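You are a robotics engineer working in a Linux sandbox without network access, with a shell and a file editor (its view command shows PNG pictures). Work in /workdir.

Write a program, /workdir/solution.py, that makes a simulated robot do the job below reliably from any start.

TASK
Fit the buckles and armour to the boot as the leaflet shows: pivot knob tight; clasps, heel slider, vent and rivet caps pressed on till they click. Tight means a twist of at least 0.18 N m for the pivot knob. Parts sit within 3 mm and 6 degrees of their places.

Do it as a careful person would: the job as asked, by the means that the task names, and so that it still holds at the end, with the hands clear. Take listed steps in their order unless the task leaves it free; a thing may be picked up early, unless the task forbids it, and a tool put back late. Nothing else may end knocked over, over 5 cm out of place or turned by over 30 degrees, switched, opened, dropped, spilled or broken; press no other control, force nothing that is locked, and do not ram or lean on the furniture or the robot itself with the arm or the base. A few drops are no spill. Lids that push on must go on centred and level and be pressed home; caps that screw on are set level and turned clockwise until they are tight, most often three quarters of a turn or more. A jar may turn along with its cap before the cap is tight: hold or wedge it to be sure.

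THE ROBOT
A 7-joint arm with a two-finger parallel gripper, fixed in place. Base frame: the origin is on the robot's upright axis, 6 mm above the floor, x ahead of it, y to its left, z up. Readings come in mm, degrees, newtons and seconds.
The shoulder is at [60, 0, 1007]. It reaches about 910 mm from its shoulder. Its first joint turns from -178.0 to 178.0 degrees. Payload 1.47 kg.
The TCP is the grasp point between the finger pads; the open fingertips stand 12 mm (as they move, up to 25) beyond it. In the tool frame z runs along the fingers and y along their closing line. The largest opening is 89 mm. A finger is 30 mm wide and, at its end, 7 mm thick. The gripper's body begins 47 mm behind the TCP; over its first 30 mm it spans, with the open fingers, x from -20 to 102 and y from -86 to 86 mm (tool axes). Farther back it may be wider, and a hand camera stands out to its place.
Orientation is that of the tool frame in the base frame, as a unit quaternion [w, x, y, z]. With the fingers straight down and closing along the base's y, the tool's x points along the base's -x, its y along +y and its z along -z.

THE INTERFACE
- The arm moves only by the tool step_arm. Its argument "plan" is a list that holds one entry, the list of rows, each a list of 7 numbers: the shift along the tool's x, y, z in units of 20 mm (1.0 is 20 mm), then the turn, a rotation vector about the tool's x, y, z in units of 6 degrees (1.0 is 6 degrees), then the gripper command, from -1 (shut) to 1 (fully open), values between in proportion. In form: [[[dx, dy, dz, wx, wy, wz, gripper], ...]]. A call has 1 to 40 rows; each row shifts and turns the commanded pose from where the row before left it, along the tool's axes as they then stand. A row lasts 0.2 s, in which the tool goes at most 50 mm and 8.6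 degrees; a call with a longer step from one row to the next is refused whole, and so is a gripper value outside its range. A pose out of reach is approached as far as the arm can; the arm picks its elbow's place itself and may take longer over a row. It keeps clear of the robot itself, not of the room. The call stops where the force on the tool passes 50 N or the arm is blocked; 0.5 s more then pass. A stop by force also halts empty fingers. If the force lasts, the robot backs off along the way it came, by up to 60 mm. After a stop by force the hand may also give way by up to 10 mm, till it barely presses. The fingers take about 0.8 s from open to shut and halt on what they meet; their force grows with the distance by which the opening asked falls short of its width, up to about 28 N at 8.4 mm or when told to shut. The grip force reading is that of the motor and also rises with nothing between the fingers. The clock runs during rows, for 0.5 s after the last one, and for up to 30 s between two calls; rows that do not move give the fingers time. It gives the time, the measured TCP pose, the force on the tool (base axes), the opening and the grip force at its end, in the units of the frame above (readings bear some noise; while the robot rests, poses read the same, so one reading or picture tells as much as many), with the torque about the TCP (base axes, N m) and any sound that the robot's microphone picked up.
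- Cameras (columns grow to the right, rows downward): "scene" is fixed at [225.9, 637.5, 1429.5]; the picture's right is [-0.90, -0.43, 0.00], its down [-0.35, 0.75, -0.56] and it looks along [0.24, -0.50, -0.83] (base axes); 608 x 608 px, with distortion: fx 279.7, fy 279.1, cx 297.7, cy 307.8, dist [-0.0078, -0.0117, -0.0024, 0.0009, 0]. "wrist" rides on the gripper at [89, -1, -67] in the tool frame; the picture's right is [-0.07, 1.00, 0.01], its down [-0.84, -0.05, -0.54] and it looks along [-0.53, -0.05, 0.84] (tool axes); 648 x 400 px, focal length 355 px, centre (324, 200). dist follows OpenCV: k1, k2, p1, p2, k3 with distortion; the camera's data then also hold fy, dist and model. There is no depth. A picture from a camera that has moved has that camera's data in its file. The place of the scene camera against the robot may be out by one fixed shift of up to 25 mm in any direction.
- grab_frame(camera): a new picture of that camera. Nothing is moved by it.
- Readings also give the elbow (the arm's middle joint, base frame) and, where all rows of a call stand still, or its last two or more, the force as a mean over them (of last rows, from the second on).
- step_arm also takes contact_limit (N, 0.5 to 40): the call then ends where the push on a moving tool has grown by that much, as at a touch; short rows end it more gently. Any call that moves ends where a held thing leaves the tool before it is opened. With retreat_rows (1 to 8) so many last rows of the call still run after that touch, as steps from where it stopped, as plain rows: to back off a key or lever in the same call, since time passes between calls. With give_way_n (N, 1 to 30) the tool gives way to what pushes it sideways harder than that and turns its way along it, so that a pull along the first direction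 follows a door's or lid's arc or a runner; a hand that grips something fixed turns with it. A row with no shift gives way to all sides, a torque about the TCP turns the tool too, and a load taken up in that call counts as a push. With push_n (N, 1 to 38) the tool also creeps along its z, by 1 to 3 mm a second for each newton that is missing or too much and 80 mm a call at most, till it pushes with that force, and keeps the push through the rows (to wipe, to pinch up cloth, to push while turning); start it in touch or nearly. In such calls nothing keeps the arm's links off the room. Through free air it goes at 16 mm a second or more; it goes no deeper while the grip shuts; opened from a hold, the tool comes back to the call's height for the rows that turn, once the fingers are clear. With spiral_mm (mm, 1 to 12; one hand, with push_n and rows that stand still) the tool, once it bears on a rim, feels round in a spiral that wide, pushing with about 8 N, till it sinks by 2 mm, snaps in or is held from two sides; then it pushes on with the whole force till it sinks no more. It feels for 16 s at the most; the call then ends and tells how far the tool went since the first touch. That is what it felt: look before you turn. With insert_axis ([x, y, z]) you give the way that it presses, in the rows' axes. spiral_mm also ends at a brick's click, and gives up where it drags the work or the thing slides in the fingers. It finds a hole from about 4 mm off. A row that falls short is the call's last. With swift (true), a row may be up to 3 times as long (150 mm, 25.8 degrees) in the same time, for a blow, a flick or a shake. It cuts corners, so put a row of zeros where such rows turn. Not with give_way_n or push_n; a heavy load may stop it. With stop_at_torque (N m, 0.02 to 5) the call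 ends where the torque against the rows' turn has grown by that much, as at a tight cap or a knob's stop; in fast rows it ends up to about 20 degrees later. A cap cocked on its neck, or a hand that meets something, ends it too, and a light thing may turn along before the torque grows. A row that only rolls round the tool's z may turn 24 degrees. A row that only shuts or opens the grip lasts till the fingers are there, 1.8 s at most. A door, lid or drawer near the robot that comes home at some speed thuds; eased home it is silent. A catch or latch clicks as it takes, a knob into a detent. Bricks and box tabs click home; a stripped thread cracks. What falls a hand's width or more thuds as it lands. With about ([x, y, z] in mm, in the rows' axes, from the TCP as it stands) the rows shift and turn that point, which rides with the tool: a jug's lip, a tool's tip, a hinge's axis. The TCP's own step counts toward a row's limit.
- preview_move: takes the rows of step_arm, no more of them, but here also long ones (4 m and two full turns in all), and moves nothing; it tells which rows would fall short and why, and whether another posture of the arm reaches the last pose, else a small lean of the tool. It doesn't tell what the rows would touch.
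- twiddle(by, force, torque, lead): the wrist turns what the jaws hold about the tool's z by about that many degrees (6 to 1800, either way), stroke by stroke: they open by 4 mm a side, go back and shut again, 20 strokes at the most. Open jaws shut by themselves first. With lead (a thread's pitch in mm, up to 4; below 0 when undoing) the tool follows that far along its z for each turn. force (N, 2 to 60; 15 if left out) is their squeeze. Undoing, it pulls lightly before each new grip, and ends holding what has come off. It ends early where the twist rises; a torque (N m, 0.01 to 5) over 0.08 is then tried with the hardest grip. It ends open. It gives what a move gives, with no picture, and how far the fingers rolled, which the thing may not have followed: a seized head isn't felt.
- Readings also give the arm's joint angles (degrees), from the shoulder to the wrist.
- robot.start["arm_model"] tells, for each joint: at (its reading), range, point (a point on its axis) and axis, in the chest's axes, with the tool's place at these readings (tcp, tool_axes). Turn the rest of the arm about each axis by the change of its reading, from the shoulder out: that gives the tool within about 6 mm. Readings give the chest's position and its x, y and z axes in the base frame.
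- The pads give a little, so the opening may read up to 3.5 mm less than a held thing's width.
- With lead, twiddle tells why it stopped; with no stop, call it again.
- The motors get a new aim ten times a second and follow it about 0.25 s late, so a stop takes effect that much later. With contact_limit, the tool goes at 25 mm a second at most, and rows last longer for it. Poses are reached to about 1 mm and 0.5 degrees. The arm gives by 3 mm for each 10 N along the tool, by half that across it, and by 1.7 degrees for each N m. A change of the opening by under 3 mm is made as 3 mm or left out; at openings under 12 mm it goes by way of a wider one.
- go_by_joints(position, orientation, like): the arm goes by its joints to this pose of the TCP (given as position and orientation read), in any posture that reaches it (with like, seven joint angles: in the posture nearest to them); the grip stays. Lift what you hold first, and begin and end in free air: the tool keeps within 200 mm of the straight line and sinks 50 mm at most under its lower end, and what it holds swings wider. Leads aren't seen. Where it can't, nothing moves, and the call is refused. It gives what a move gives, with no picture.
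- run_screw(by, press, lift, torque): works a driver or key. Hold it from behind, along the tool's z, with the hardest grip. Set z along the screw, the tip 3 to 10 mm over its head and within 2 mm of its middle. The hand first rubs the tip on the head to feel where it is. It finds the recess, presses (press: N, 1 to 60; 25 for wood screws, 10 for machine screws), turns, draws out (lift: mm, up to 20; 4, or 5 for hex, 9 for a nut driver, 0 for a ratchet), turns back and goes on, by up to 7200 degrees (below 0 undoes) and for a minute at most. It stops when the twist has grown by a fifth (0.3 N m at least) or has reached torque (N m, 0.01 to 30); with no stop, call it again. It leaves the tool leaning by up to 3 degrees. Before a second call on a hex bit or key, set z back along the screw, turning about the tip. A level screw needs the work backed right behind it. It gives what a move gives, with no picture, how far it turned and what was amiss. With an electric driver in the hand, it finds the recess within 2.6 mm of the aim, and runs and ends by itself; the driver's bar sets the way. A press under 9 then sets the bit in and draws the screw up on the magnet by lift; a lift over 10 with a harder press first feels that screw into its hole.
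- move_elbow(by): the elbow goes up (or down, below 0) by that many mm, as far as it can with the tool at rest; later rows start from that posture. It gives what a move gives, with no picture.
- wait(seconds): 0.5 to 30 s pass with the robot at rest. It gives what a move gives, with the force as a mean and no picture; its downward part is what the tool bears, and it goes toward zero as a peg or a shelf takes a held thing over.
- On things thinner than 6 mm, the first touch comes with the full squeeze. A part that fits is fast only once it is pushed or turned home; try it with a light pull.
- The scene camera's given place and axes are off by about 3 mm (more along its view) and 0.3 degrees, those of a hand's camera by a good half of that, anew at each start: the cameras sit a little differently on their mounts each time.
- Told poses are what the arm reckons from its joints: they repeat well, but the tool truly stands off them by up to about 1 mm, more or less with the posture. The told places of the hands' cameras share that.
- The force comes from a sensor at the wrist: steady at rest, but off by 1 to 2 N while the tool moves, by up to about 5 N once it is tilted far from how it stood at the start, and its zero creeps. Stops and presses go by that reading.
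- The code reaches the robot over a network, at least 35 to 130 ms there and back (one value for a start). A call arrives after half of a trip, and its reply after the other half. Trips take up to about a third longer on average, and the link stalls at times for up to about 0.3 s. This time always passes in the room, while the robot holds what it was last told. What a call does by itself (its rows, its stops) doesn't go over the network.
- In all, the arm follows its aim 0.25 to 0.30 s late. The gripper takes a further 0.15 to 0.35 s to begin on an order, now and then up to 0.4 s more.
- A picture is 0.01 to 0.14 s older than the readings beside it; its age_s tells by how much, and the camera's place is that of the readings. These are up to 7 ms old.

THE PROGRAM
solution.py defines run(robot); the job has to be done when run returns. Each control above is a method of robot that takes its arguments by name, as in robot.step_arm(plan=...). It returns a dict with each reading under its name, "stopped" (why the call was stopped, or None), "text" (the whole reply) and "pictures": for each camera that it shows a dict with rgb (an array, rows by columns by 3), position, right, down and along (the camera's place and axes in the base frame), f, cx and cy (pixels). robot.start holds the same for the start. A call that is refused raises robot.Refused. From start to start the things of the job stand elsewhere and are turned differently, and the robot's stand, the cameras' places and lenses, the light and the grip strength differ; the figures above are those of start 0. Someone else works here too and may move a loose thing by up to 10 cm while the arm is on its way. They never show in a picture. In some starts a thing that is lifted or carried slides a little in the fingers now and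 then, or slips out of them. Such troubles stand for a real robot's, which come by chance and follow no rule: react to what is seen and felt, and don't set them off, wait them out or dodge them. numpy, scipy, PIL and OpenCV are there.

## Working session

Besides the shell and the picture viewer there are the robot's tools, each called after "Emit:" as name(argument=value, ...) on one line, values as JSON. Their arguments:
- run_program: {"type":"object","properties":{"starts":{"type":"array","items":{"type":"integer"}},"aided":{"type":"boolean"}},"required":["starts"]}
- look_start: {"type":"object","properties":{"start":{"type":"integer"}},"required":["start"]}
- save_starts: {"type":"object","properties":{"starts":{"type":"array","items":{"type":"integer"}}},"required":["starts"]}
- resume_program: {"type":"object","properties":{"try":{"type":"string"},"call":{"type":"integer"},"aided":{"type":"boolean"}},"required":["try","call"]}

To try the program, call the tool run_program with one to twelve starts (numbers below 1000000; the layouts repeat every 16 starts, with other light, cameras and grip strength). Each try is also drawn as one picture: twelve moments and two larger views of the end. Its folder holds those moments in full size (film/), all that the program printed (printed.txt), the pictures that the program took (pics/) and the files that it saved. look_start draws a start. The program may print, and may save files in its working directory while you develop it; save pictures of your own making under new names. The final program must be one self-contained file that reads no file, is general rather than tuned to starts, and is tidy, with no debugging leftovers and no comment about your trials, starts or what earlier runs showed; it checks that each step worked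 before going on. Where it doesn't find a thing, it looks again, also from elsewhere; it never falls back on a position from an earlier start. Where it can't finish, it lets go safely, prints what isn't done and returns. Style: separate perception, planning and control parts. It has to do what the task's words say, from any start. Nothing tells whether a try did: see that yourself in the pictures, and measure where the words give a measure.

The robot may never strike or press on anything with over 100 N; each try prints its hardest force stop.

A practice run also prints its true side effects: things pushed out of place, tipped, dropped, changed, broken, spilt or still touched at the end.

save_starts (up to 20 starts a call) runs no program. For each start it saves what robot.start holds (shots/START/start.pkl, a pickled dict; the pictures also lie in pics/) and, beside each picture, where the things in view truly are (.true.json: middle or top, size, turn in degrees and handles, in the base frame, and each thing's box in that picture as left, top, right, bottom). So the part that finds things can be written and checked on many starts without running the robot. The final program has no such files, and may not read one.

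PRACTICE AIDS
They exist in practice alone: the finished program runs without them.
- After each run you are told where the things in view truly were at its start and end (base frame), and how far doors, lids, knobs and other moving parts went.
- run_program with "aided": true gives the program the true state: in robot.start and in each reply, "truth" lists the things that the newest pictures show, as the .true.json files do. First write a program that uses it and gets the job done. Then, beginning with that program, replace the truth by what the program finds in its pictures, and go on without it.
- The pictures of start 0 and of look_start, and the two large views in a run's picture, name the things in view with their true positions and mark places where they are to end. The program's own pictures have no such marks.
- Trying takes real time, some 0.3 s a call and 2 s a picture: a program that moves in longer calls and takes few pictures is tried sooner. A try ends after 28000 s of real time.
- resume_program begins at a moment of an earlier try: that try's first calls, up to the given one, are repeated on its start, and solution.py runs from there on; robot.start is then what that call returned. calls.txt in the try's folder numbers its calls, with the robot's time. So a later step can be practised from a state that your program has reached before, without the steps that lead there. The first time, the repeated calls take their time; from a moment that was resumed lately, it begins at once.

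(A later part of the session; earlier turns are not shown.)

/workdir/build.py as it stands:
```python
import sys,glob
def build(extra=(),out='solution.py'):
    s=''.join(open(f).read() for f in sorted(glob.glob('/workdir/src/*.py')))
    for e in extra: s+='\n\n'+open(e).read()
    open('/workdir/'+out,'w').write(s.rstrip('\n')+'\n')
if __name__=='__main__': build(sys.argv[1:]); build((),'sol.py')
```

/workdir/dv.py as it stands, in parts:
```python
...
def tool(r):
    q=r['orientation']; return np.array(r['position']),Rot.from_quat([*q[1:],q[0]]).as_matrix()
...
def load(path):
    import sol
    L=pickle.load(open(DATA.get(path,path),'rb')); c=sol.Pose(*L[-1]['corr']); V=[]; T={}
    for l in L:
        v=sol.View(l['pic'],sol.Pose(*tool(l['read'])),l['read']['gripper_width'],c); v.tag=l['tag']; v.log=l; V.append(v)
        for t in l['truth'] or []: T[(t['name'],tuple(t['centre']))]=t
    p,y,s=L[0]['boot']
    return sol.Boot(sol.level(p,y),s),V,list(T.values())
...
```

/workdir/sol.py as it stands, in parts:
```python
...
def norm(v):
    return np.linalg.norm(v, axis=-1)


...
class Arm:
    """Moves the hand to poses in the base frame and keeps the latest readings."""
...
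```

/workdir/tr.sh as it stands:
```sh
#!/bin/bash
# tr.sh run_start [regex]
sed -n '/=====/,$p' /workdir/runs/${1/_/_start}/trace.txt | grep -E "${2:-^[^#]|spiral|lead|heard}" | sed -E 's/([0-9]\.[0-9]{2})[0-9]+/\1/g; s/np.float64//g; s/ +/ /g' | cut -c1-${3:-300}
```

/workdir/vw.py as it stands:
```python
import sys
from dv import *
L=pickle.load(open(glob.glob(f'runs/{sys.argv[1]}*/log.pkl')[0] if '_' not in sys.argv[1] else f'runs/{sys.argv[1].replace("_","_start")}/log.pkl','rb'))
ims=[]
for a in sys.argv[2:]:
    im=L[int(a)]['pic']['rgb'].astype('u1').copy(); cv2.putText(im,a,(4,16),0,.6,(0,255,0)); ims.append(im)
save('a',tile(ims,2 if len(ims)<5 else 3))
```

```bash
cd /workdir; for s in 16 2 3 4; do echo "#### $s"; ./tr.sh 018_$s '^(=====|hover|gap|check|TROUBLE|fell)|heard' 130 | sed -E 's/^#[0-9]+ ([a-z_/]+).*heard: (\w+).*/\2/; s/^#[0-9]+ ([a-z_/]+) .*/HEARD/; s/hover ([0-9.]+) \[[^]]*\]/h \1/; s/ tilt 0//; s/\[ /[/g; s/ \]/]/g; s/([0-9]\.[0-9])[0-9]( |\])/\1\2/g' | tr '\n' ' ' | sed -E 's/===== \w+/\n/g'; echo; done
```

```text
#### 16

 strap h 0.5 -0.2 T [-0.5 -0.2 -1.] gap [0.2 -0. -7.4] gap [-0.1 0.0 -0.0] gap [-0.1 0.0 -0.0] check 0.4 [-0.5 -0.3 0.] -0.2 T [-0.2 0. -1.5] 
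 strap h 0.5 0.6 T [0. -0.1 -0.9] gap [0.0 -0.2 -8.0] gap [-0.3 0.1 -0.3] gap [-0.3 0.1 -0.3] check 0.4 [-0.3 -0.2 0.] -0.1 T [-0.4 -0.5 -1.5] 
 strap h 0.5 2.1 T [0.3 -0.5 -0.1] tilt 2 TROUBLE it has slid in the fingers TROUBLE it is no longer where it was TROUBLE it is no longer where it was TROUBLE it is no longer where it was 
 frame h 0.6 -0.1 T [-0.1 -0.4 -1.4] tilt 1 gap [0.0 0.4 -0.2] gap [0.0 0.4 -0.2] gap [0.0 0.4 -0.2] check 0.7 [0.2 0.1 -0.] -0.1 T [0. -0.5 -0.8] 
 frame h 0.6 0.7 T [0.4 -0.3 -0.7] gap [0.0 -0.3 -0.5] gap [0.0 -0.3 -0.5] gap [0.0 -0.3 -0.5] check 0.7 [0.3 0.0 -0.] -0.1 T [-0.1 0.4 -0.8] 
 frame h 0.5 0.2 T [0.2 -0.7 -1.] gap [0.5 0.2 -0.3] gap [0.5 0.2 -0.3] gap [0.5 0.2 -0.3] check 0.7 [0.0 0.5 -0.] -0.5 T [-0.4 -0. -0.8] 
 clasp h 0.5 -0.3 T [-0.5 -0.3 -0.2] gap [0.1 0.0 -3.6] HEARD gap [-0.8 0.7 0.0] check 0.5 [-0.7 0.1 -0.0] 0.2 T [-0.6 0.2 -1.5] 
 clasp h 0.5 -0.3 T [-0. -0.1 -0.5] tilt 1 gap [0.3 -0.1 -2.0] HEARD gap [-0.4 0.5 -0.3] check 0.5 [-0.8 0.3 -0.0] 0.1 T [-0.1 0.4 -1.5] 
 clasp h 0.5 0.0 T [0.3 -0.6 -0.5] gap [0.5 -0.0 -4.3] HEARD gap [-0.7 0.4 -0.3] check 0.5 [-1.0 0.0 -0.] -0.0 T [-0.3 -0.1 -1.5] 
 pad h 0.7 -0.4 T [-0.3 -0.1 -0.6] tilt 1 gap [0.2 0.0 -0.3] gap [0.2 0.0 -0.3] gap [0.2 0.0 -0.3] check 0.4 [1.2 -0.5 -0.] 0.0 T [0.3 -0.3 -1.2] 
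 guard h 0.8 0.0 T [-0.2 0.4 -1.] tilt 1 gap [0.2 -0.0 -5.8] gap [-0.3 0.5 -0.2] gap [-0.3 0.5 -0.2] check 0.4 [-0.1 -0.3 -0.] -1.3 T [-0.2 0.7 -0.8] 
 knob h 0.8 -0.5 T [0.5 0. 0.1] gap [-0.6 0.0 -6.8] TROUBLE stopped in row 1: the force on the tool changed by as much as was asked; the commanded pose now lies on the row's line, as TROUBLE it was not found 
 vent h 0.6 -0.3 T [-0.6 -0.4 0.2] gap [0.3 -0. -1.7] HEARD gap [-0.1 0.0 -0.2] check 0.6 [-0.6 0.0 -0.0] -0.1 T [0.2 -0. -0.7] 
 slider h 0.7 0.4 T [0.7 -0.6 -0.4] gap [-0.0 0.2 -4.5] HEARD gap [-0.2 0.4 -0.3] check 0.4 [-1.2 0.5 0.] -1.2 T [-0.3 0.5 -1.2] 
 slider thud TROUBLE it slipped out of the fingers fell [([161.0, 646.0, 740.0], 0, array([-521.63, -37.46, 6.5]))] h 0.7 -0.3 T [-0.3 -0. -0.8] gap [-0.0 -0.0 -16.6] gap [-0. 0.8 -2.5] gap [0.2 0.3 -1.7] check 0.6 [0.0 0.3 -0.] -1.2 T [0.4 -0.1 -0.6] 
 cap h 0.5 -0.6 T [0.3 -0.3 -1.6] gap [0.8 0.5 -4.7] HEARD gap [-0.6 0.1 0.5] check 0.7 [-0.8 0.0 -0.] 0.0 T [0.2 0.3 -0.8] 
 cap h 0.6 0.1 T none gap [-0.4 0.2 -4.2] HEARD gap [-1.0 0.2 1.7] check 0.7 [-0.9 0.1 -0.0] 0.0 T none 
#### 2

 strap h 0.6 -0.2 T [0.4 -0.5 -1.1] gap [-0.2 0.3 -7.0] gap [-0.9 -0.4 0.1] gap [-0.9 -0.4 0.1] check 0.4 [-0.9 -0.2 0.] -0.6 T [-0.5 0.1 -0.7] 
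 strap h 0.4 2.5 T [1.2 0. -1.5] TROUBLE it has slid in the fingers TROUBLE it is no longer where it was h 0.7 -0.1 T [0.6 0.1 -1.] gap [0.2 -0.7 -8.1] gap [-0.5 -0.6 -0.2] gap [-0.5 -0.6 -0.2] check 0.4 [-0.0 -0.6 -0.] -0.4 T [1.1 -0.6 -0.7] 
 strap TROUBLE it is no longer where it was TROUBLE it is no longer where it was TROUBLE it is no longer where it was TROUBLE the fingers missed it 
 frame h 0.6 -0.1 T [0.6 -0.2 -0.4] gap [0.1 0.0 -0.3] gap [0.1 0.0 -0.3] gap [0.1 0.0 -0.3] check 0.7 [-0.2 0.3 0.] -0.1 T [0.5 -0.1 -1.1] 
 frame h 0.6 -0.1 T [0.8 -0.5 -0.] gap [0.0 -0.1 -2.9] gap [-0.5 -0.6 -0.7] gap [-0.5 -0.6 -0.7] check 0.8 [-0.5 -0.0 0.0] 0.0 T [-0.8 -0.4 -1.1] 
 frame h 0.5 -0.6 T [-0.2 -0.2 -0.3] gap [0.1 -0.1 -3.3] gap [-1.1 -0.3 -0.8] gap [-1.1 -0.3 -0.8] check 0.7 [-0.0 -0.1 -0.] -0.8 T [0.1 -0.3 -1.1] 
 clasp h 0.6 -0.1 T [0.1 -0.5 -0.8] gap [0.6 -0.1 -1.8] HEARD gap [-0.4 0.4 0.0] check 0.6 [-0.7 0.0 -0.0] -0.2 T [-0.3 -0.7 -1.] 
 clasp h 0.5 -0.2 T [-0.5 -0.2 -0.6] gap [0.6 -0.1 -2.0] HEARD gap [0.3 -0.0 -0.2] check 0.6 [-0.8 -0.1 -0.0] -0.2 T [-0. 0.2 -1.] 
 clasp h 0.5 -0.9 T [-0.3 -0.5 0.3] gap [0.1 -0.5 -2.0] HEARD gap [0.9 -0.8 -0.0] check 0.6 [-0.7 -0.0 0.0] -0.3 T [0. -0.3 -1.] 
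 pad h 0.8 -0.8 T [0.1 -0.1 -0.9] tilt 1 gap [0.6 -0.5 -0.2] gap [0.6 -0.5 -0.2] gap [0.6 -0.5 -0.2] check 0.5 [0.4 -0.4 0.] 0.0 T [0.8 -0.9 -1.4] 
 guard h 0.8 -0.0 T [0.6 -0.2 -0.8] gap [-0.8 -0.4 -5.3] gap [-0.7 0.4 -0.2] gap [-0.7 0.4 -0.2] check 0.7 [-0.5 0.4 -0.0] -0.5 T [-0.3 0.8 -1.2] 
 knob h 0.8 -0.0 T [0.3 -0. -0.6] gap [-0.2 -0.1 -5.7] check 0.8 [-1.0 0.1 0.0] 0.0 T [0.5 -0.2 -0.3] 
 vent h 0.6 -0.8 T [-0.2 -0.3 -0.4] gap [0.7 0.0 -1.1] HEARD gap [-0.1 -0.0 0.0] check 0.7 [-0.3 -0.0 -0.0] -0.4 T [0. 0. -0.9] 
 slider h 0.7 0.6 T [1.2 -0.5 -0.1] gap [0.0 0.0 -4.0] HEARD gap [-1.0 0.0 -0.5] check 0.6 [-0.5 -0.0 -0.0] -0.6 T [0.2 -0. -0.4] 
 slider h 0.8 -0.0 T [-0.4 -0.5 -0.5] gap [0.2 -0.0 -0.5] gap [0.2 -0.0 -0.5] gap [0.2 -0.0 -0.5] check 0.6 [0.3 0.4 0.] -0.4 T [0.6 -0.2 -0.8] 
 cap h 0.5 -0.1 T [0.1 -0.4 0.] tilt 1 gap [0.0 0.1 -3.9] HEARD gap [-0.3 0.0 0.8] check 0.8 [-0.7 -0.1 -0.] 0.0 T [0.1 -0.7 -1.3] 
 cap h 0.3 4.3 T none TROUBLE it has slid in the fingers h 0.4 5.1 T none TROUBLE it has slid in the fingers h 0.4 5.5 T none TROUBLE it has slid in the fingers h 0.3 4.8 T none TROUBLE it has slid in the fingers 
#### 3

 strap h 0.7 -0.3 T [0.4 0.7 -0.3] gap [0.2 0.1 -7.7] gap [-0.5 0.0 0.2] gap [-0.5 0.0 0.2] check 0.5 [-0.3 0.0 0.] 0.4 T [-0. 0.5 -0.5] 
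 strap h 0.7 0.1 T [1.3 0.2 -0.7] gap [-0.3 0.1 -6.9] gap [-1.2 -0.1 0.4] gap [-1.2 -0.1 0.4] check 0.5 [-0.4 0.2 -0.0] 0.7 T [0.2 0.4 -0.5] 
 strap h 0.7 -0.0 T [1.3 0.3 -1.6] tilt 1 gap [0.1 -0.0 -7.6] gap [-0.6 0.4 0.4] gap [-0.6 0.4 0.4] check 0.4 [-0.6 0.1 0.0] -0.1 T [0.3 0.2 -0.5] 
 frame h 0.5 0.0 T [-0.1 0.3 0.] gap [-0.2 -0.0 -0.5] gap [-0.2 -0.0 -0.5] gap [-0.2 -0.0 -0.5] check 0.7 [0.0 0.3 0.] -0.1 T [-0.1 0.3 -0.7] 
 frame TROUBLE it slipped out of the fingers fell [([112.0, 637.0, 753.0], 0, array([-548.29, -82.41, 5.1])), ([418.0, 488.0, 878.0], 0, array([-217.68, 27.91, 133.1])), ([2 TROUBLE it slipped out of the fingers fell [([112.0, 637.0, 753.0], 0, array([-548.29, -82.41, 5.1])), ([418.0, 488.0, 878.0], 0, array([-217.68, 27.91, 133.1])), ([2 TROUBLE it is no longer where it was h 0.5 -0.2 T [0.7 -0.3 -0.6] gap [0.1 -0.3 -2.7] gap [0.0 -0.7 -0.3] gap [0.0 -0.7 -0.3] check 0.7 [0.0 0.2 0.] -1.1 T [0.1 0.2 -0.7] 
 frame h 0.6 0.3 T [0.5 -0.1 0.3] gap [0.1 -0.7 -3.4] gap [-0.1 -0.6 -0.3] gap [-0.1 -0.6 -0.3] check 0.7 [0.0 -0.2 -0.] 0.0 T [0.3 0. -0.7] 
 clasp h 0.4 2.2 T [0.2 -0.4 1.9] tilt 1 TROUBLE it has slid in the fingers h 0.6 -0.1 T [0.8 0.3 -0.2] gap [0.2 -0.0 -3.7] HEARD gap [-0.8 -0.0 -0.8] check 0.6 [-1. -0.1 -0.0] 0.3 T [-0.1 0.3 -0.4] 
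 clasp h 0.5 1.9 T [-0.1 0.8 1.7] tilt 1 TROUBLE it has slid in the fingers h 0.5 -0.1 T [0.1 0.2 0.4] gap [-0.0 -0.0 -1.9] HEARD gap [-0.4 -0.1 -0.3] check 0.6 [-0.7 0.1 -0.0] 0.1 T [0.1 0.2 -0.3] 
 clasp h 0.5 -0.0 T [0. 0.3 0.6] gap [0.2 -0.3 -1.9] HEARD gap [-0.5 -0.4 0.1] check 0.6 [-0.8 -0.0 -0.0] -0.4 T [0.3 0. -0.3] 
 pad TROUBLE the fingers missed it h 0.7 -0.3 T [0.2 0.4 -0.2] tilt 1 gap [0.6 -0.3 -0.6] gap [0.6 -0.3 -0.6] gap [0.6 -0.3 -0.6] check 0.6 [0.1 0.0 0.] 0.0 T [1.4 0.4 -0.2] 
 guard h 0.8 -0.4 T [0.4 0.5 -0.1] gap [0.1 -0.2 -0.4] gap [0.1 -0.2 -0.4] gap [0.1 -0.2 -0.4] check 0.6 [0.0 -0.0 -0.] -0.1 T [0.4 -0.5 -0.7] 
 knob h 0.7 0.5 T [0.2 0.2 0.7] gap [0.2 -0.2 -7.1] check 0.8 [-1.0 -0.0 -0.0] 0.0 T [0.2 -0.3 -0.5] 
 vent h 0.6 0.8 T [-0.4 0.1 0.5] tilt 1 gap [0.3 0.3 -1.9] gap [0.1 0.0 -1.9] snap TROUBLE the arm fell short TROUBLE it was not found 
 slider h 0.7 0.1 T [-0.4 0.3 0.1] gap [-0.1 -0.5 -4.7] HEARD gap [-0.4 0.0 -0.4] check 0.6 [-0.5 -0.1 -0.] -0.0 T [-0.6 0.2 -0.1] 
 slider h 0.7 -0.2 T [0. 0.5 -0.7] tilt 1 gap [0.5 0.3 -14.5] gap [-0.2 0.3 -0.4] gap [-0.2 0.3 -0.4] check 0.6 [-0.1 0.4 -0.] -0.3 T [0.4 0.3 -0.6] 
 cap h 0.4 -0.6 T none gap [0.3 -0.3 -4.5] HEARD gap [-0.3 0.0 0.9] check 0.8 [-0.8 0.1 -0.] 0.0 T none 
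 cap h 0.5 -0.4 T [1.1 -0. 0.1] gap [-0.6 -0.0 -3.8] HEARD gap [-1.6 -0.0 -0.2] check 0.8 [-0.6 -0.0 -0.0] 0.0 T [-0. -0.2 -0.7] 
#### 4

 strap h 0.6 0.1 T [1. -0.5 -2.1] gap [0.1 0.3 -6.8] gap [-1.2 0.2 1.0] gap [-1.2 0.2 1.0] check 0.5 [-0.1 0.2 -0.] 0.0 T [-0.2 0.1 -1.2] 
 strap h 0.6 -0.4 T [0.6 -0.4 -2.] gap [0.3 -0.1 -7.2] gap [-0.4 -0.1 0.9] gap [-0.4 -0.1 0.9] check 0.5 [0.0 -0.6 -0.] -0.0 T [0. -0.2 -1.2] 
 strap h 0.6 0.1 T [0.6 -0.2 -2.] gap [0.1 -0.1 -7.4] gap [-1.0 -0.2 1.0] gap [-1.0 -0.2 1.0] check 0.5 [-0.1 -0.5 -0.] -0.2 T [0.2 -0.5 -1.2] 
 frame h 0.6 -0.2 T [-0.2 -0.5 0.1] gap [0.3 0.3 -3.2] gap [-0.3 0.9 -0.4] gap [-0.3 0.9 -0.4] check 0.7 [-0.3 0.2 0.] -0.2 T [-0. -0.1 -0.3] 
 frame thud TROUBLE it slipped out of the fingers fell [([728.0, -284.0, 752.0], 0, array([163.73, 120. , 5.2])), ([617.0, 88.0, 878.0], 0, array([-218.14, 27.99, 132.7])), ([547 h 0.6 -0.4 T [0.1 -0.6 -0.1] gap [0.3 -0.1 -0.6] gap [0.3 -0.1 -0.6] gap [0.3 -0.1 -0.6] check 0.7 [0.1 -0.1 0.] 0.3 T [0.2 -0.4 -0.3] 
 frame h 0.6 0.8 T [0.4 0.1 0.4] tilt 1 gap [0.5 0.1 -1.3] gap [0.5 0.1 -1.3] gap [0.5 0.1 -1.3] check 0.7 [0.1 0.1 -0.] 0.2 T [0.4 0.3 -0.3] 
 clasp h 0.6 -0.5 T [0.1 -0.5 -0.] gap [0.5 0. -2.0] HEARD gap [-0.1 -0.2 -0.4] check 0.6 [-0.8 -0.1 -0.0] 0.2 T [0. -0.1 -0.9] 
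 clasp h 0.5 0.5 T [0.1 -0.4 0.5] gap [0.0 0.3 -1.7] HEARD gap [-1. 0.6 0.3] check 0.6 [-0.5 -0.1 -0.0] -0.0 T [0.2 -0.4 -0.8] 
 clasp TROUBLE it was not found 
 pad h 0.6 1.6 T [0.6 -0.5 1.2] tilt 1 gap [0.2 0.0 -1.6] gap [0.2 0.0 -1.6] gap [0.2 0.0 -1.6] check 0.6 [-0.1 0.3 -0.] 0.0 T [0.3 0.1 -0.8] 
 guard h 0.4 0.1 T [0.6 0.2 0.9] tilt 3 gap [-0.2 -0.0 -2.1] gap [-0.3 -0.9 -0.9] gap [-0.3 -0.9 -0.9] check 0.6 [-0.1 -0.6 -0.0] 0.3 T [-0. -0.9 -0.3] 
 knob h 0.7 -0.2 T [0.6 0.1 0.1] gap [0.0 0.3 -6.9] check 0.8 [-0.6 0.0 0.] 0.0 T [-0.7 -0.4 -0.9] 
 vent h 0.7 0.0 T [-0.4 -0.6 0.2] gap [0.5 0.3 -1.8] HEARD gap [0.4 -0.2 -0.1] check 0.7 [-0.2 0.0 0.] -0.5 T [0.1 -0.4 -0.2] 
 slider h 0.5 0.4 T [0.4 -0.9 -0.1] gap [0.2 0.3 -4.3] HEARD gap [-0.4 0.5 -0.5] check 0.5 [-0.6 -0. -0.0] -0.3 T [0. -0.3 -0.7] 
 slider h 0.6 0.0 T [0.2 -1. 0.] gap [0.2 0.2 -14.8] gap [-0.3 0.2 -0.2] gap [-0.3 0.2 -0.2] check 0.6 [-0.2 0.0 -0.] 0.2 T [-0.3 -0.4 -0.2] 
 cap h 0.4 -0.3 T [0.8 -0. -0.3] gap [-0.2 0.2 -3.9] HEARD gap [-0.4 0.5 0.2] check 0.8 [-0.7 -0.3 -0.] 0.0 T [0.2 -0.6 -1.2] 
 cap h 0.8 -0.3 T none gap [-0.1 0.4 -1.5] HEARD gap [-1.1 0.4 0.9] check 0.8 [-0.7 -0. -0.0] 0.0 T none 
```

```bash
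cd /workdir && ./tr.sh 018_16 . 200 | grep -B8 -m1 "TROUBLE stopped"; ./tr.sh 018_3 . 200 | grep -B7 -A1 "TROUBLE it slipped" | cut -c1-200; ./tr.sh 018_3 . 200 | grep -B9 "TROUBLE the fingers" ; ./tr.sh 018_3 . 230 | grep -B11 "TROUBLE the arm"; for s in 2 3 4; do ./tr.sh 018_$s 'screw|lead' 170; done
```

```text
screw 0.0 False 6.38
#434 screw/go 1 {'contact_limit': 8.0} [536.8, 304.8, 907.5] F [-1.8, -1.6, 5.7] w 0.0 22.7 [27, 22, 7, 99, -3, 60, -14] 
#435 fit/screw 0 {'by': 720, 'force': 20, 'torque': 0.26, 'lead': 1.0} [536.0, 304.3, 907.5] F [-0.1, -0.3, 0.2] w 0.0 22.6 [27, 21, 7, 99, -3, 60, -14] fingers rolled: 0.0 | strokes: 0 | stopped: the
screw 0.0 False 6.38
#436 screw/go 1 {'contact_limit': 8.0} [537.3, 305.0, 907.8] F [-2.1, -1.7, 5.8] w 0.0 22.7 [27, 22, 7, 99, -3, 60, -14] 
#437 fit/screw 0 {'by': 720, 'force': 20, 'torque': 0.26, 'lead': 1.0} [536.3, 304.3, 907.8] F [-0.1, -0.6, 0.2] w 0.0 22.0 [27, 21, 7, 99, -3, 60, -14] fingers rolled: 0.0 | strokes: 0 | stopped: the
screw 0.0 False 6.38
#438 screw/go 1 {'contact_limit': 8.0} [537.2, 304.4, 907.8] F [-0.3, -0.2, 0.3] w 0.0 22.4 [27, 22, 7, 99, -3, 60, -14] stopped in row 1: touch
TROUBLE stopped in row 1: the force on the tool changed by as much as was asked; the commanded pose now lies on the row's line, as far along as the tool got
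#171 grip/go 6 {'contact_limit': 4.0} [229.6, 598.4, 776.5] F [-0.4, 0.0, 0.3] w 42.0 0.1 [76, 42, -3, 88, 2, 49, 19] 
#172 grip/feel 9 {'contact_limit': 2.5} [229.6, 598.6, 772.0] F [-0.3, 0.0, 0.4] w 42.0 0.1 [76, 43, -2, 88, 2, 49, 19] stopped in row 7: touch
touch True 0.20
#173 grip/go 1 [229.6, 598.8, 774.4] F [-0.1, 0.3, 0.3] w 42.0 0.1 [76, 43, -2, 88, 2, 49, 18] 
#174 grip/set_opening 1 [229.6, 598.8, 774.3] F [0.0, 0.3, 0.3] w 24.5 27.9 [76, 43, -2, 88, 2, 49, 18] 
grip 0.18 27.9
#175 rise/go 7 [229.9, 598.4, 947.6] F [-0.3, 0.1, 0.0] w 0.0 21.4 [75, 31, -1, 78, 1, 71, 19] stopped in row 7: the held thing left the tool
TROUBLE it slipped out of the fingers
#176 run/set_opening 1 [229.8, 598.3, 947.9] F [0.0, 0.0, -0.3] w 88.3 0.2 [75, 31, -1, 77, 1, 71, 19] 
--
#188 grip/go 6 {'contact_limit': 4.0} [229.2, 594.9, 776.0] F [-0.2, 0.1, 0.2] w 42.0 0.1 [76, 42, -3, 89, 3, 49, 47] 
#189 grip/feel 9 {'contact_limit': 2.5} [229.2, 595.1, 771.9] F [-0.2, 0.1, 0.0] w 42.0 0.2 [76, 42, -3, 89, 3, 49, 47] stopped in row 6: touch
touch True 0.20
#190 grip/go 1 [229.2, 595.1, 774.1] F [-0.2, 0.2, 0.1] w 42.0 0.0 [76, 42, -3, 90, 3, 48, 48] 
#191 grip/set_opening 1 [229.0, 595.1, 774.1] F [-0.6, 0.2, 0.7] w 24.5 27.9 [77, 42, -3, 90, 2, 48, 48] 
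grip 0.18 27.9
#192 rise/go 7 [229.1, 594.3, 942.4] F [-0.4, 0.1, 0.1] w 0.0 21.1 [76, 30, -3, 80, 1, 70, 49] stopped in row 7: the held thing left the tool
TROUBLE it slipped out of the fingers
#193 run/set_opening 1 [229.3, 594.5, 942.3] F [-0.4, 0.3, 0.0] w 88.8 0.1 [76, 30, -3, 80, 1, 69, 49] 
near 0.83 True [-0.46 -0.3 0. ] 1.0
#443 grip/go 1 [596.7, 51.1, 797.5] F [-0.6, 0.4, -0.2] w 64.3 0.1 [5, 26, 0, 112, 0, 42, 5] 
#444 grip/go 6 {'contact_limit': 4.0} [596.2, 51.1, 773.5] F [-0.7, 0.1, 0.0] w 64.3 0.1 [5, 29, 0, 112, 0, 39, 5] 
#445 grip/feel 11 {'contact_limit': 2.5} [596.1, 51.0, 768.0] F [-0.6, 0.2, -0.1] w 64.3 0.0 [5, 30, 0, 112, 0, 38, 6] stopped in row 8: touch
touch True 0.08
#446 grip/go 1 [597.1, 50.8, 771.4] F [-1.0, 0.0, -0.2] w 64.3 0.1 [5, 29, 0, 112, 0, 39, 5] 
#447 grip/set_opening 1 [597.0, 51.5, 771.7] F [-0.6, -0.2, 0.3] w 45.1 1.6 [6, 29, 0, 112, 0, 39, 6] 
grip -1.38 1.6
#448 grip/set_opening 1 [597.0, 51.5, 771.7] F [-0.8, 0.0, 0.1] w 64.1 0.1 [6, 29, 0, 112, 0, 39, 6] 
TROUBLE the fingers missed it
#556 lower/go 2 [549.0, 233.9, 924.2] F [-1.0, 0.2, 0.0] w 25.2 27.8 [22, 16, 4, 104, -1, 60, -19] 
#557 lower/feel 36 {'contact_limit': 6.0} [549.4, 234.3, 894.9] F [-1.0, 0.5, 0.4] w 25.2 27.7 [22, 18, 4, 106, -2, 56, -19] stopped in row 34: touch
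gap [ 0.36 0.3 -1.97]
#558 fit/press 3 {'push_n': 38.0, 'spiral_mm': 3} [549.1, 234.3, 894.9] F [-3.4, -0.4, 2.0] w 25.2 27.9 [21, 17, 5, 108, -2, 54, -19] the tool went since the first touch: [-0.4, -0.2, 0.1] | stopped in row 3: it sank and bears aga
gap [ 0.15 0.09 -1.97]
#559 let_go/set_opening 1 [549.2, 234.8, 894.3] F [-0.5, -0.1, 0.0] w 32.9 0.0 [21, 17, 5, 108, -2, 54, -19] 
#560 press/go 1 [548.3, 234.4, 912.6] F [-0.9, 0.3, -0.3] w 32.9 0.1 [21, 16, 5, 106, -2, 58, -19] 
#561 press/set_opening 1 [549.0, 234.5, 913.2] F [-0.8, 0.4, -0.2] w 0.0 22.6 [21, 16, 5, 106, -2, 58, -19] 
#562 press/feel 11 {'contact_limit': 4.0} [549.6, 234.8, 905.6] F [-0.6, 0.4, 0.4] w 0.0 21.8 [21, 17, 5, 106, -2, 57, -19] stopped in row 10: touch
#563 fit/press 8 {'push_n': 38.0} [549.3, 234.6, 904.2] F [-18.3, -8.3, 38.4] w 0.0 22.2 [21, 17, 5, 106, -2, 57, -19] heard: snap
#564 check/go 2 [548.9, 234.6, 930.6] F [-0.4, 0.2, -0.1] w 0.0 22.3 [21, 16, 5, 104, -2, 61, -19] 
TROUBLE the arm fell short
#451 fit/screw 0 {'by': 720, 'force': 20, 'torque': 0.26, 'lead': 1.0} [554.3, 287.5, 898.5] F [-0.1, 0.6, -0.4] w 38.3 0.0 [23, 24, 9, 98, -4, 60, 8] fingers rolled: 720
screw 720.0 False 3.71
#452 screw/go 1 {'contact_limit': 8.0} [555.2, 288.1, 897.3] F [-0.7, 0.6, -0.2] w 25.1 27.6 [23, 24, 9, 97, -4, 60, 8] 
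#453 fit/screw 0 {'by': 720, 'force': 20, 'torque': 0.26, 'lead': 1.0} [554.2, 287.9, 895.2] F [0.3, -0.3, -0.1] w 38.3 0.0 [21, 24, 11, 97, -6, 60, 9] fingers rolled: 72
screw 720.0 False 1.71
#454 screw/go 1 {'contact_limit': 8.0} [554.7, 288.1, 895.2] F [-0.2, 1.8, 0.0] w 25.1 28.0 [21, 24, 11, 97, -6, 60, 9] 
#455 fit/screw 0 {'by': 720, 'force': 20, 'torque': 0.26, 'lead': 1.0} [554.7, 288.4, 893.7] F [0.5, 0.6, 0.2] w 38.0 0.1 [16, 25, 17, 97, -9, 60, -26] fingers rolled: 55
screw 553.0 True 0.18
#511 fit/screw 0 {'by': 720, 'force': 20, 'torque': 0.26, 'lead': 1.0} [550.5, 319.5, 916.4] F [-0.7, 0.2, -0.4] w 39.1 0.0 [24, 25, 11, 94, -5, 62, 6] fingers rolled: 72
screw 720.0 False 5.16
#512 screw/go 1 {'contact_limit': 8.0} [550.5, 319.5, 916.4] F [-0.7, 0.2, -0.3] w 25.9 27.5 [24, 24, 11, 94, -5, 62, 6] 
#513 fit/screw 0 {'by': 720, 'force': 20, 'torque': 0.26, 'lead': 1.0} [551.2, 319.2, 914.6] F [-0.8, 0.3, -0.1] w 39.1 0.1 [22, 25, 13, 94, -6, 62, 6] fingers rolled: 72
screw 720.0 False 3.16
#514 screw/go 1 {'contact_limit': 8.0} [550.1, 319.4, 914.9] F [-0.7, 0.4, 0.1] w 25.9 28.2 [23, 24, 13, 94, -6, 62, 6] 
#515 fit/screw 0 {'by': 720, 'force': 20, 'torque': 0.26, 'lead': 1.0} [551.7, 319.4, 913.6] F [-0.7, 0.3, -0.2] w 38.9 0.1 [27, 24, 8, 94, -3, 61, 42] fingers rolled: 62
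screw 625.0 True 1.42
#430 fit/screw 0 {'by': 720, 'force': 20, 'torque': 0.26, 'lead': 1.0} [600.5, -128.7, 919.6] F [0.4, 0.7, -0.1] w 39.1 0.0 [-10, 19, -4, 101, 1, 61, -2] fingers rolled: 
screw 720.0 False 4.92
#431 screw/go 1 {'contact_limit': 8.0} [602.0, -129.0, 917.5] F [0.5, -0.2, 0.5] w 25.8 28.6 [-10, 19, -4, 101, 1, 60, -2] 
#432 fit/screw 0 {'by': 720, 'force': 20, 'torque': 0.26, 'lead': 1.0} [601.4, -129.1, 915.7] F [0.5, 0.6, -0.2] w 39.1 0.1 [11, 21, -29, 101, 12, 60, 166] fingers rolled
screw 720.0 False 2.92
#433 screw/go 1 {'contact_limit': 8.0} [601.4, -129.0, 915.7] F [0.3, 0.7, -0.2] w 26.5 27.8 [11, 21, -29, 101, 12, 60, 166] 
#434 fit/screw 0 {'by': 720, 'force': 20, 'torque': 0.26, 'lead': 1.0} [600.4, -129.3, 913.6] F [0.6, 0.6, -0.5] w 39.1 0.2 [-10, 19, -5, 102, 3, 59, -8] fingers rolled: 
screw 720.0 False 0.92
#435 screw/go 1 {'contact_limit': 8.0} [600.6, -129.3, 913.7] F [-1.2, -1.2, -0.2] w 26.5 27.9 [-10, 19, -5, 102, 3, 59, -8] 
#436 fit/screw 0 {'by': 720, 'force': 20, 'torque': 0.26, 'lead': 1.0} [600.5, -128.8, 913.2] F [0.3, 0.2, -0.2] w 39.1 0.0 [-3, 19, -12, 102, 5, 59, 48] fingers rolled: 
screw 105.0 True 0.63
```

```bash
cd /workdir && ./tr.sh 018_16 . 330 | grep -B8 -A4 -m1 "^screw"; python3 - <<'E'
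import sys; sys.path.insert(0,'/workdir')
from dv import *
L=pickle.load(open('runs/018_start16/log.pkl','rb'))
last=None
for i,l in enumerate(L):
    k=[(t['centre'],t['tilt'],t['yaw']) for t in l['truth'] if t['name']=='pivot knob']
    if k and k!=last: print(i,l['call'],k); last=k
E
grep -E "^(=====|TROUBLE|hover|#[0-9]+ pic)" runs/018_start2/trace.txt | awk '/pic/{p=$3} /^hover/{printf " h%s",p} /^TROUBLE/{printf " T%s",p}'; echo; ./tr.sh 018_4 . 200 | grep -B60 -m1 "TROUBLE it was not" | grep -E "pic|=====" | tr '\n' ' '
```

```text
#423 line_up/go 1 [514.7, 292.9, 940.8] F [-0.1, -0.2, -0.5] w 25.9 27.9 [32, 15, 1, 103, 0, 62, 4] 
#424 pic 92
hover 0.81 [-0.22 -0. 29.54] -0.50 T [0.5 0. 0.1] tilt 0
pins [[-0.1, 0.2], [-0.0, 0.2], [0.1, 0.2], [0.2, 0.1], [-0.5, 0.3], [1.9, -0.6]]
#425 lower/go 2 [537.1, 305.0, 929.0] F [0.1, -0.4, -0.3] w 25.9 28.0 [32, 20, 1, 97, 0, 62, 4] 
#426 lower/feel 35 {'contact_limit': 6.0} [536.5, 304.5, 904.9] F [1.0, 0.0, -3.7] w 25.9 28.1 [32, 21, 1, 100, -1, 59, 4] stopped in row 24: touch
gap [-0.66 0.05 -6.83]
#427 fit/screw 0 {'by': 720, 'force': 20, 'torque': 0.26, 'lead': 1.0} [535.1, 305.1, 910.9] F [-0.1, -0.3, -0.4] w 0.0 22.4 [27, 21, 7, 99, -3, 60, -14] fingers rolled: 160.0 | strokes: 2 | stopped: the grip shut on nothing
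screw 160.0 False 6.38
#428 screw/go 1 {'contact_limit': 8.0} [537.0, 305.6, 907.6] F [-2.3, -1.1, 6.0] w 0.0 22.8 [27, 22, 7, 99, -3, 60, -14] 
#429 fit/screw 0 {'by': 720, 'force': 20, 'torque': 0.26, 'lead': 1.0} [536.0, 304.9, 907.6] F [-0.3, -0.4, 0.1] w 0.0 22.9 [27, 21, 7, 99, -3, 60, -14] fingers rolled: 0.0 | strokes: 0 | stopped: the jaws are shut, and hold nothing
screw 0.0 False 6.38
#430 screw/go 1 {'contact_limit': 8.0} [537.0, 305.3, 907.7] F [-2.3, -0.9, 5.8] w 0.0 22.8 [27, 22, 7, 99, -3, 60, -14] 
0 1 [([591.0, -80.0, 741.0], 0, -60.0)]
92 424 [([515.0, 293.0, 918.0], 0, -17.0)]
93 442 [([521.0, 301.0, 876.0], 0, 178.0)]
 h23 h27 T27 T29 h32 T35 T37 T39 T41 h44 h48 h52 h58 h64 h70 h76 h80 h84 h88 h94 h98 h102 h108 T108 h111 T111 h114 T114 h117 T117
#275 pic 57 ===== buckle clasp #279 pic 58 #282 pic 59 #285 pic 60 #287 pic 61 #290 pic 62 #292 pic 63 #294 pic 64 #296 pic 65 #298 pic 66 #300 pic 67 #302 pic 68 #304 pic 69 #307 pic 70 #309 pic 71 #311 pic 72 #313 pic 73 #316 pic 74 #318 pic 75 #320 pic 76 #322 pic 77 #325 pic 78 
```

```bash
cd /workdir && cat > xk.py <<'E'
np.set_printoptions(precision=2,suppress=True,linewidth=170)
def run(robot):
    arm=Arm(robot); arm.grip=-1.0
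    def show(tag,r):
        y=robot.grab_frame(camera='wrist')
        print(tag,r['position'],r['force'],r['ft_torque'],r['gripper_width'],r['stopped'],r.get('heard'),[(t['centre'],t['tilt'],t['yaw']) for t in y['truth'] if t['name']=='pivot knob'])
    show('s',robot.start)
    for i in range(4):
        show('roll',robot.step_arm(plan=[[[0,0,0,0,0,3.3,-1]]*2]))
    show('open',robot.step_arm(plan=[[[0,0,0,0,0,0,-.2]]]))
    show('wait',robot.wait(seconds=2))
E
python3 build.py xk.py;  python3 vw.py 018_2 27 108 23 29; cp v/a.png v/b.png
```

```text
(no output)
```

Emit:
resume_program(try="018_start16", call=426, aided=true)

```text
start 16: the program ran to its end; ended at 704 s after 14 calls; force stops 0; side effects: none; picture: runs/019_start16/film.png
truly, at the start (base frame, mm): ratchet strap middle [82.0, 511.0, 748.0], turned -14.0 degrees; buckle frame middle [691.0, -10.0, 740.0], turned -32.0 degrees; ratchet strap middle [132.0, 499.0, 748.0], turned -14.0 degrees; buckle frame middle [238.0, 607.0, 740.0], turned -50.0 degrees; ratchet strap middle [181.0, 486.0, 748.0], turned -14.0 degrees; buckle frame middle [278.0, 544.0, 740.0], turned -45.0 degrees; ankle pad middle [602.0, 40.0, 738.0], turned -40.0 degrees; ankle guard middle [628.0, 128.0, 739.0], turned -54.0 degrees; toe slider middle [165.0, 642.0, 740.0], turned -23.0 degrees; buckle clasp middle [199.0, 412.0, 742.0], turned -47.0 degrees; buckle clasp middle [294.0, 412.0, 742.0], turned -20.0 degrees; buckle clasp middle [707.0, 139.0, 742.0], turned -55.0 degrees; pivot knob middle [591.0, -80.0, 741.0], turned -60.0 degrees; heel slider middle [742.0, 314.0, 741.0], turned -71.0 degrees; air vent middle [378.0, 228.0, 740.0], turned -76.0 degrees; rivet cap middle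 [572.0, -5.0, 740.0], turned -45.0 degrees
truly, at the end (base frame, mm): ratchet strap middle [409.0, 405.0, 855.0], turned -46.0 degrees; buckle frame middle [410.0, 476.0, 863.0], turned -46.0 degrees; ratchet strap middle [303.0, 297.0, 737.0], turned 20.0 degrees; buckle frame middle [446.0, 439.0, 863.0], turned 134.0 degrees; ratchet strap middle [374.0, 442.0, 855.0], turned -47.0 degrees; buckle frame middle [481.0, 402.0, 863.0], turned -47.0 degrees; ankle pad middle [537.0, 305.0, 857.0], turned -77.0 degrees; ankle guard middle [628.0, 128.0, 739.0], turned -54.0 degrees; toe slider middle [165.0, 642.0, 740.0], turned -23.0 degrees; buckle clasp middle [410.0, 476.0, 871.0], turned -46.0 degrees; buckle clasp middle [446.0, 439.0, 871.0], turned -46.0 degrees; buckle clasp middle [481.0, 402.0, 871.0], turned -47.0 degrees; pivot knob middle [536.0, 305.0, 882.0], turned -174.0 degrees; heel slider middle [742.0, 314.0, 741.0], turned -71.0 degrees; air vent middle [378.0, 228.0, 740.0], turned -76.0 degrees; rivet cap middle [572.0, -5.0, 740.0], turned -45.0 degrees
s [536.9, 304.4, 905.2] [-0.3, -1.1, -0.3] [0.04, 0.0, 0.0] 25.9 stopped in row 28: the force on the tool changed by as much as was asked; the commanded pose now lies on the row's line, as far along as the tool got None [([536.0, 305.0, 883.0], 0, -16.0)]
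roll [536.9, 304.4, 905.1] [-1.9, -3.0, 1.0] [0.04, 0.14, 0.03] 25.9 None None [([536.0, 305.0, 882.0], 0, -55.0)]
roll [536.9, 304.4, 905.0] [-1.6, -2.7, 0.1] [0.04, 0.01, 0.03] 25.9 None None [([536.0, 305.0, 882.0], 0, -95.0)]
roll [536.9, 304.4, 904.8] [-0.9, -2.6, -0.3] [0.03, 0.07, 0.02] 25.9 None None [([536.0, 305.0, 882.0], 0, -134.0)]
roll [536.9, 304.4, 904.7] [-1.0, -2.8, -0.3] [0.12, 0.2, 0.02] 25.9 None None [([536.0, 305.0, 882.0], 0, -174.0)]
open [536.9, 305.0, 905.3] [0.1, -0.3, -0.5] [0.05, 0.04, 0.01] 36.0 None None [([536.0, 305.0, 882.0], 0, -174.0)]
wait [536.8, 305.0, 905.2] [0.0, -0.2, -0.4] [0.04, 0.02, 0.0] 36.0 None None [([536.0, 305.0, 882.0], 0, -174.0)]
```

View /workdir/v/b.png

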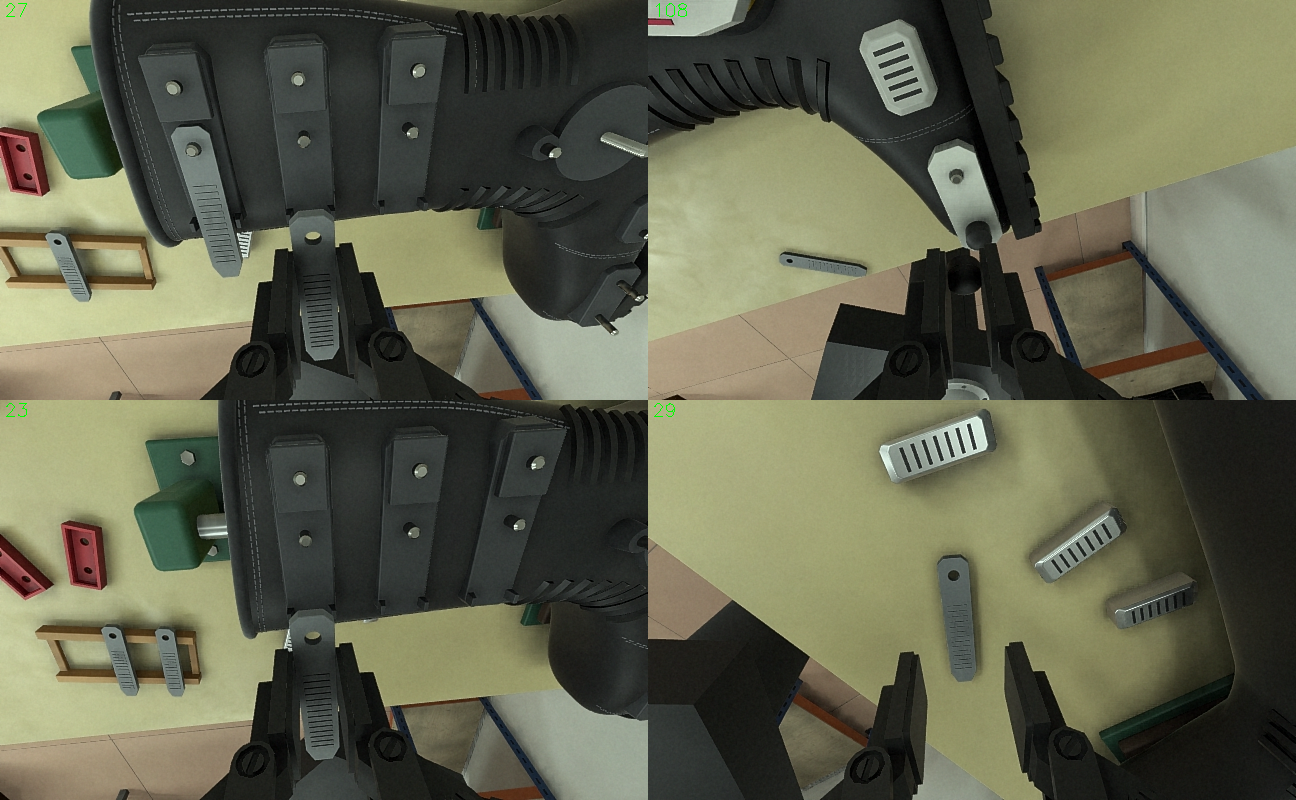

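```bash
cd /workdir; ./tr.sh 018_4 'fell|thud' 400; python3 vw.py 018_4 58 60 70 71
```

```text
#157 rise/go 7 [541.1, 264.8, 947.8] F [-0.1, 0.3, -0.3] w 0.0 20.6 [19, 16, 12, 100, -4, 65, -5] heard: thud | stopped in row 7: the held thing left the tool
fell [([728.0, -284.0, 752.0], 0, array([163.73, 120. , 5.29])), ([617.0, 88.0, 878.0], 0, array([-218.14, 27.99, 132.78])), ([547.0, 266.0, 752.0], 0, array([-401.77, -33.09, 5.29]))]
```

View /workdir/v/a.png

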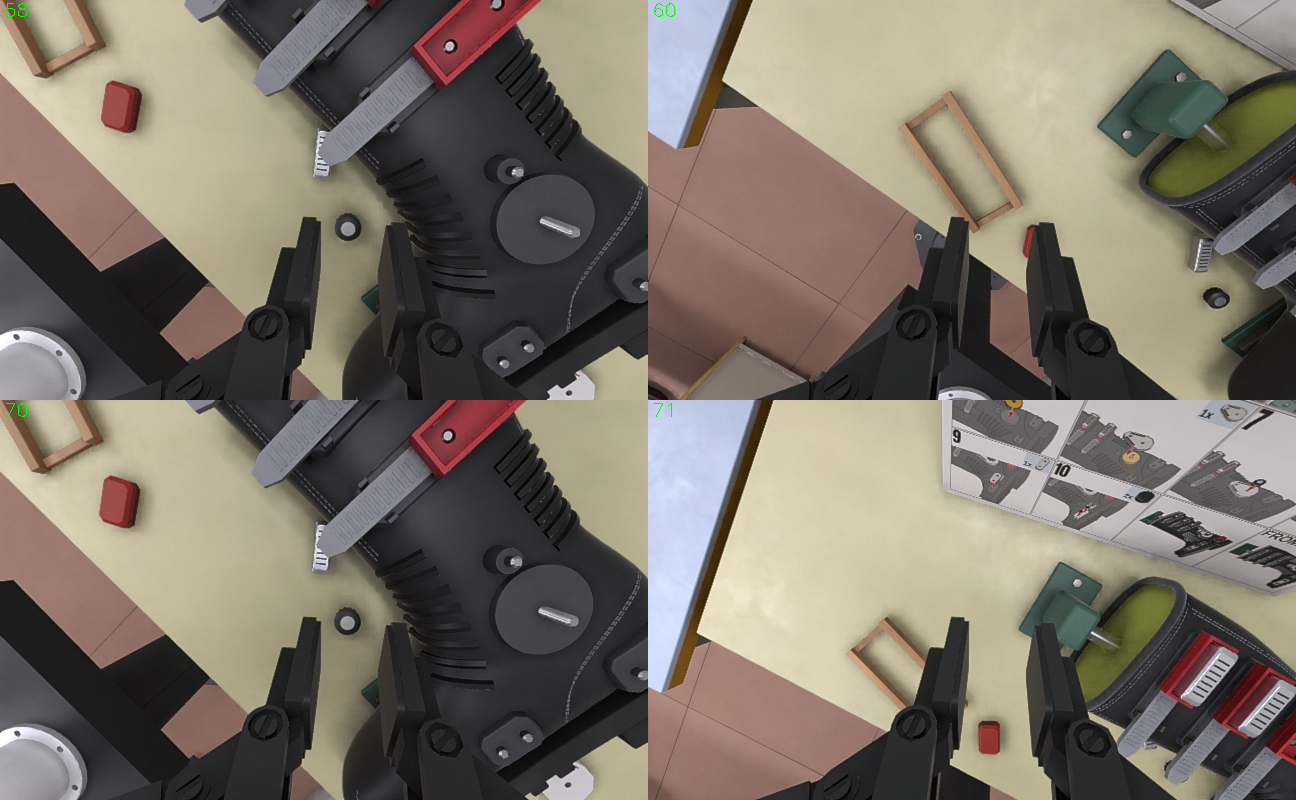

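```bash
cd /workdir && for s in 16 2 3 4; do grep -m1 ^boot runs/018_start$s/trace.txt; ./tr.sh 018_$s '^(=====|grip|move|near)' 120 | sed -n '/ankle pad/,/ankle guard/p' | tr '\n' ' '; echo; done; for s in 16 2 3 4; do ./tr.sh 018_$s '^(=====|near)' 120 | awk '/=====/{k=$3} /^near/{printf "%s:%s%s ",substr(k,1,3),$2,($3=="True"?"":"F")}'; echo; done; python3 - <<'E'
import sys; sys.path.insert(0,'/workdir')
from dv import *
for s in (16,2,3,4):
    L=pickle.load(open(f'runs/018_start{s}/log.pkl','rb'))
    for i,l in enumerate(L):
        if l['tag'].startswith('approach'):
            for t in l['truth']:
                if t['name']=='ankle pad' and np.linalg.norm(np.array(t['centre'][:2])-l['read']['position'][:2])<30:
                    R=tool(l['read'])[1]; print(s,i,t['size'],'rel yaw',round((np.degrees(np.arctan2(R[1,0],R[0,0]))-t['yaw'])%180))
E
```

```text
boot [536.63 304.81 733.66] -46.36 0.9703 [-1.42  0.29 -2.17] [ 0.01 -0.11  0.17]
===== ankle pad near 0.76 True [0.51 0.25 0. ] 1.0 grip -0.18 4.5 ===== ankle guard 
boot [553.93 287.48 734.45] -50.03 0.9466 [-0.17  0.03  0.07] [-0.21  0.05  0.08]
===== ankle pad move Grasp(yaw=345, along=0.0, width=(45.06), spare=16.0, tilt=-22, lean=(0.0), doubt=(2.2)) near 0.88 True [-0.54 -0.23 0. ] 1.0 grip -0.16 4.6 near 0.82 True [-0.41 -0.04 0. ] 1.0 grip -0.46 2.1 ===== ankle guard 
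boot [550.76 319.76 747.94] -44.42 0.9765 [-1.64 -0.91 -2.32] [-0.11 -0.05  0.04]
===== ankle pad move Grasp(yaw=315, along=0.0, width=(46.48), spare=16.0, tilt=-12, lean=(0.0), doubt=(1.20)) near 0.80 True [-0.13 -0.15 0. ] 1.0 grip 0.31 5.3 near 0.83 True [-0.46 -0.3 0. ] 1.0 grip -1.38 1.6 near 0.83 True [-0.09 0.06 0. ] 1.0 grip 0.31 8.7 ===== ankle guard 
boot [ 600.91 -128.76  746.77] -86.93 0.9883 [-0.47 -0.    2.11] [-0.15 -0.19  0.02]
===== ankle pad move Grasp(yaw=270, along=0.0, width=(47.04), spare=16.0, tilt=-12, lean=(0.0), doubt=(1.20)) near 0.84 True [0.1 0.16 0. ] 1.0 grip -0.84 6.0 near 0.86 True [-0.34 -0.22 0. ] 1.0 grip -0.14 5.0 ===== ankle guard 
str:0.81 str:0.80 str:0.82 str:0.27 str:0.15 str:0.25 fra:0.78 fra:0.80 fra:0.77 fra:0.85 cla:0.61 cla:0.53 cla:0.63 cla:0.66 pad:0.76 gua:0.75 kno:0.79F ven:0.69 sli:0.55 sli:0.60 sli:0.77 sli:0.77 cap:0.83 cap:0.91 cap:0.81 
str:0.90 str:0.88 str:0.19 str:0.89 str:0.20 str:0.24 str:0.25 str:0.54 fra:0.82 fra:0.81 fra:0.84 cla:0.53 cla:0.65 cla:0.40 cla:0.61 cla:0.54 cla:0.66 pad:0.88 pad:0.82 gua:0.87 kno:0.84 ven:0.76 sli:0.63 sli:0.73 sli:0.86 cap:0.86 cap:0.83 cap:0.87 cap:0.86 cap:0.86 cap:0.87 
str:0.85 str:0.84 str:0.85 fra:0.76 fra:0.76 fra:0.77 fra:0.79 fra:0.04F fra:0.65 fra:0.73 cla:0.63 cla:0.59 cla:0.61 cla:0.61 cla:0.56 cla:0.56 cla:0.60 pad:0.80 pad:0.83 pad:0.83 gua:0.87 kno:0.83F ven:0.80 ven:0.78 sli:0.75 sli:0.69 sli:0.85 cap:0.81 cap:0.85 cap:0.82 
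str:0.78 str:0.75 str:0.78 fra:0.80 fra:0.87 fra:0.85 fra:0.81 fra:0.78 cla:0.61 cla:0.60 pad:0.84 pad:0.86 gua:0.85 kno:0.96 kno:0.85 ven:0.71 ven:0.80 sli:0.67 sli:0.85 cap:0.82 cap:0.86 cap:0.88 cap:0.86 
16 83 [47.0, 47.0, 8.0] rel yaw 55
2 73 [45.0, 45.0, 8.0] rel yaw 22
2 75 [45.0, 45.0, 8.0] rel yaw 78
3 79 [47.0, 47.0, 8.0] rel yaw 26
3 81 [47.0, 47.0, 8.0] rel yaw 75
3 83 [47.0, 47.0, 8.0] rel yaw 90
4 80 [47.0, 47.0, 8.0] rel yaw 20
4 82 [47.0, 47.0, 8.0] rel yaw 68
```

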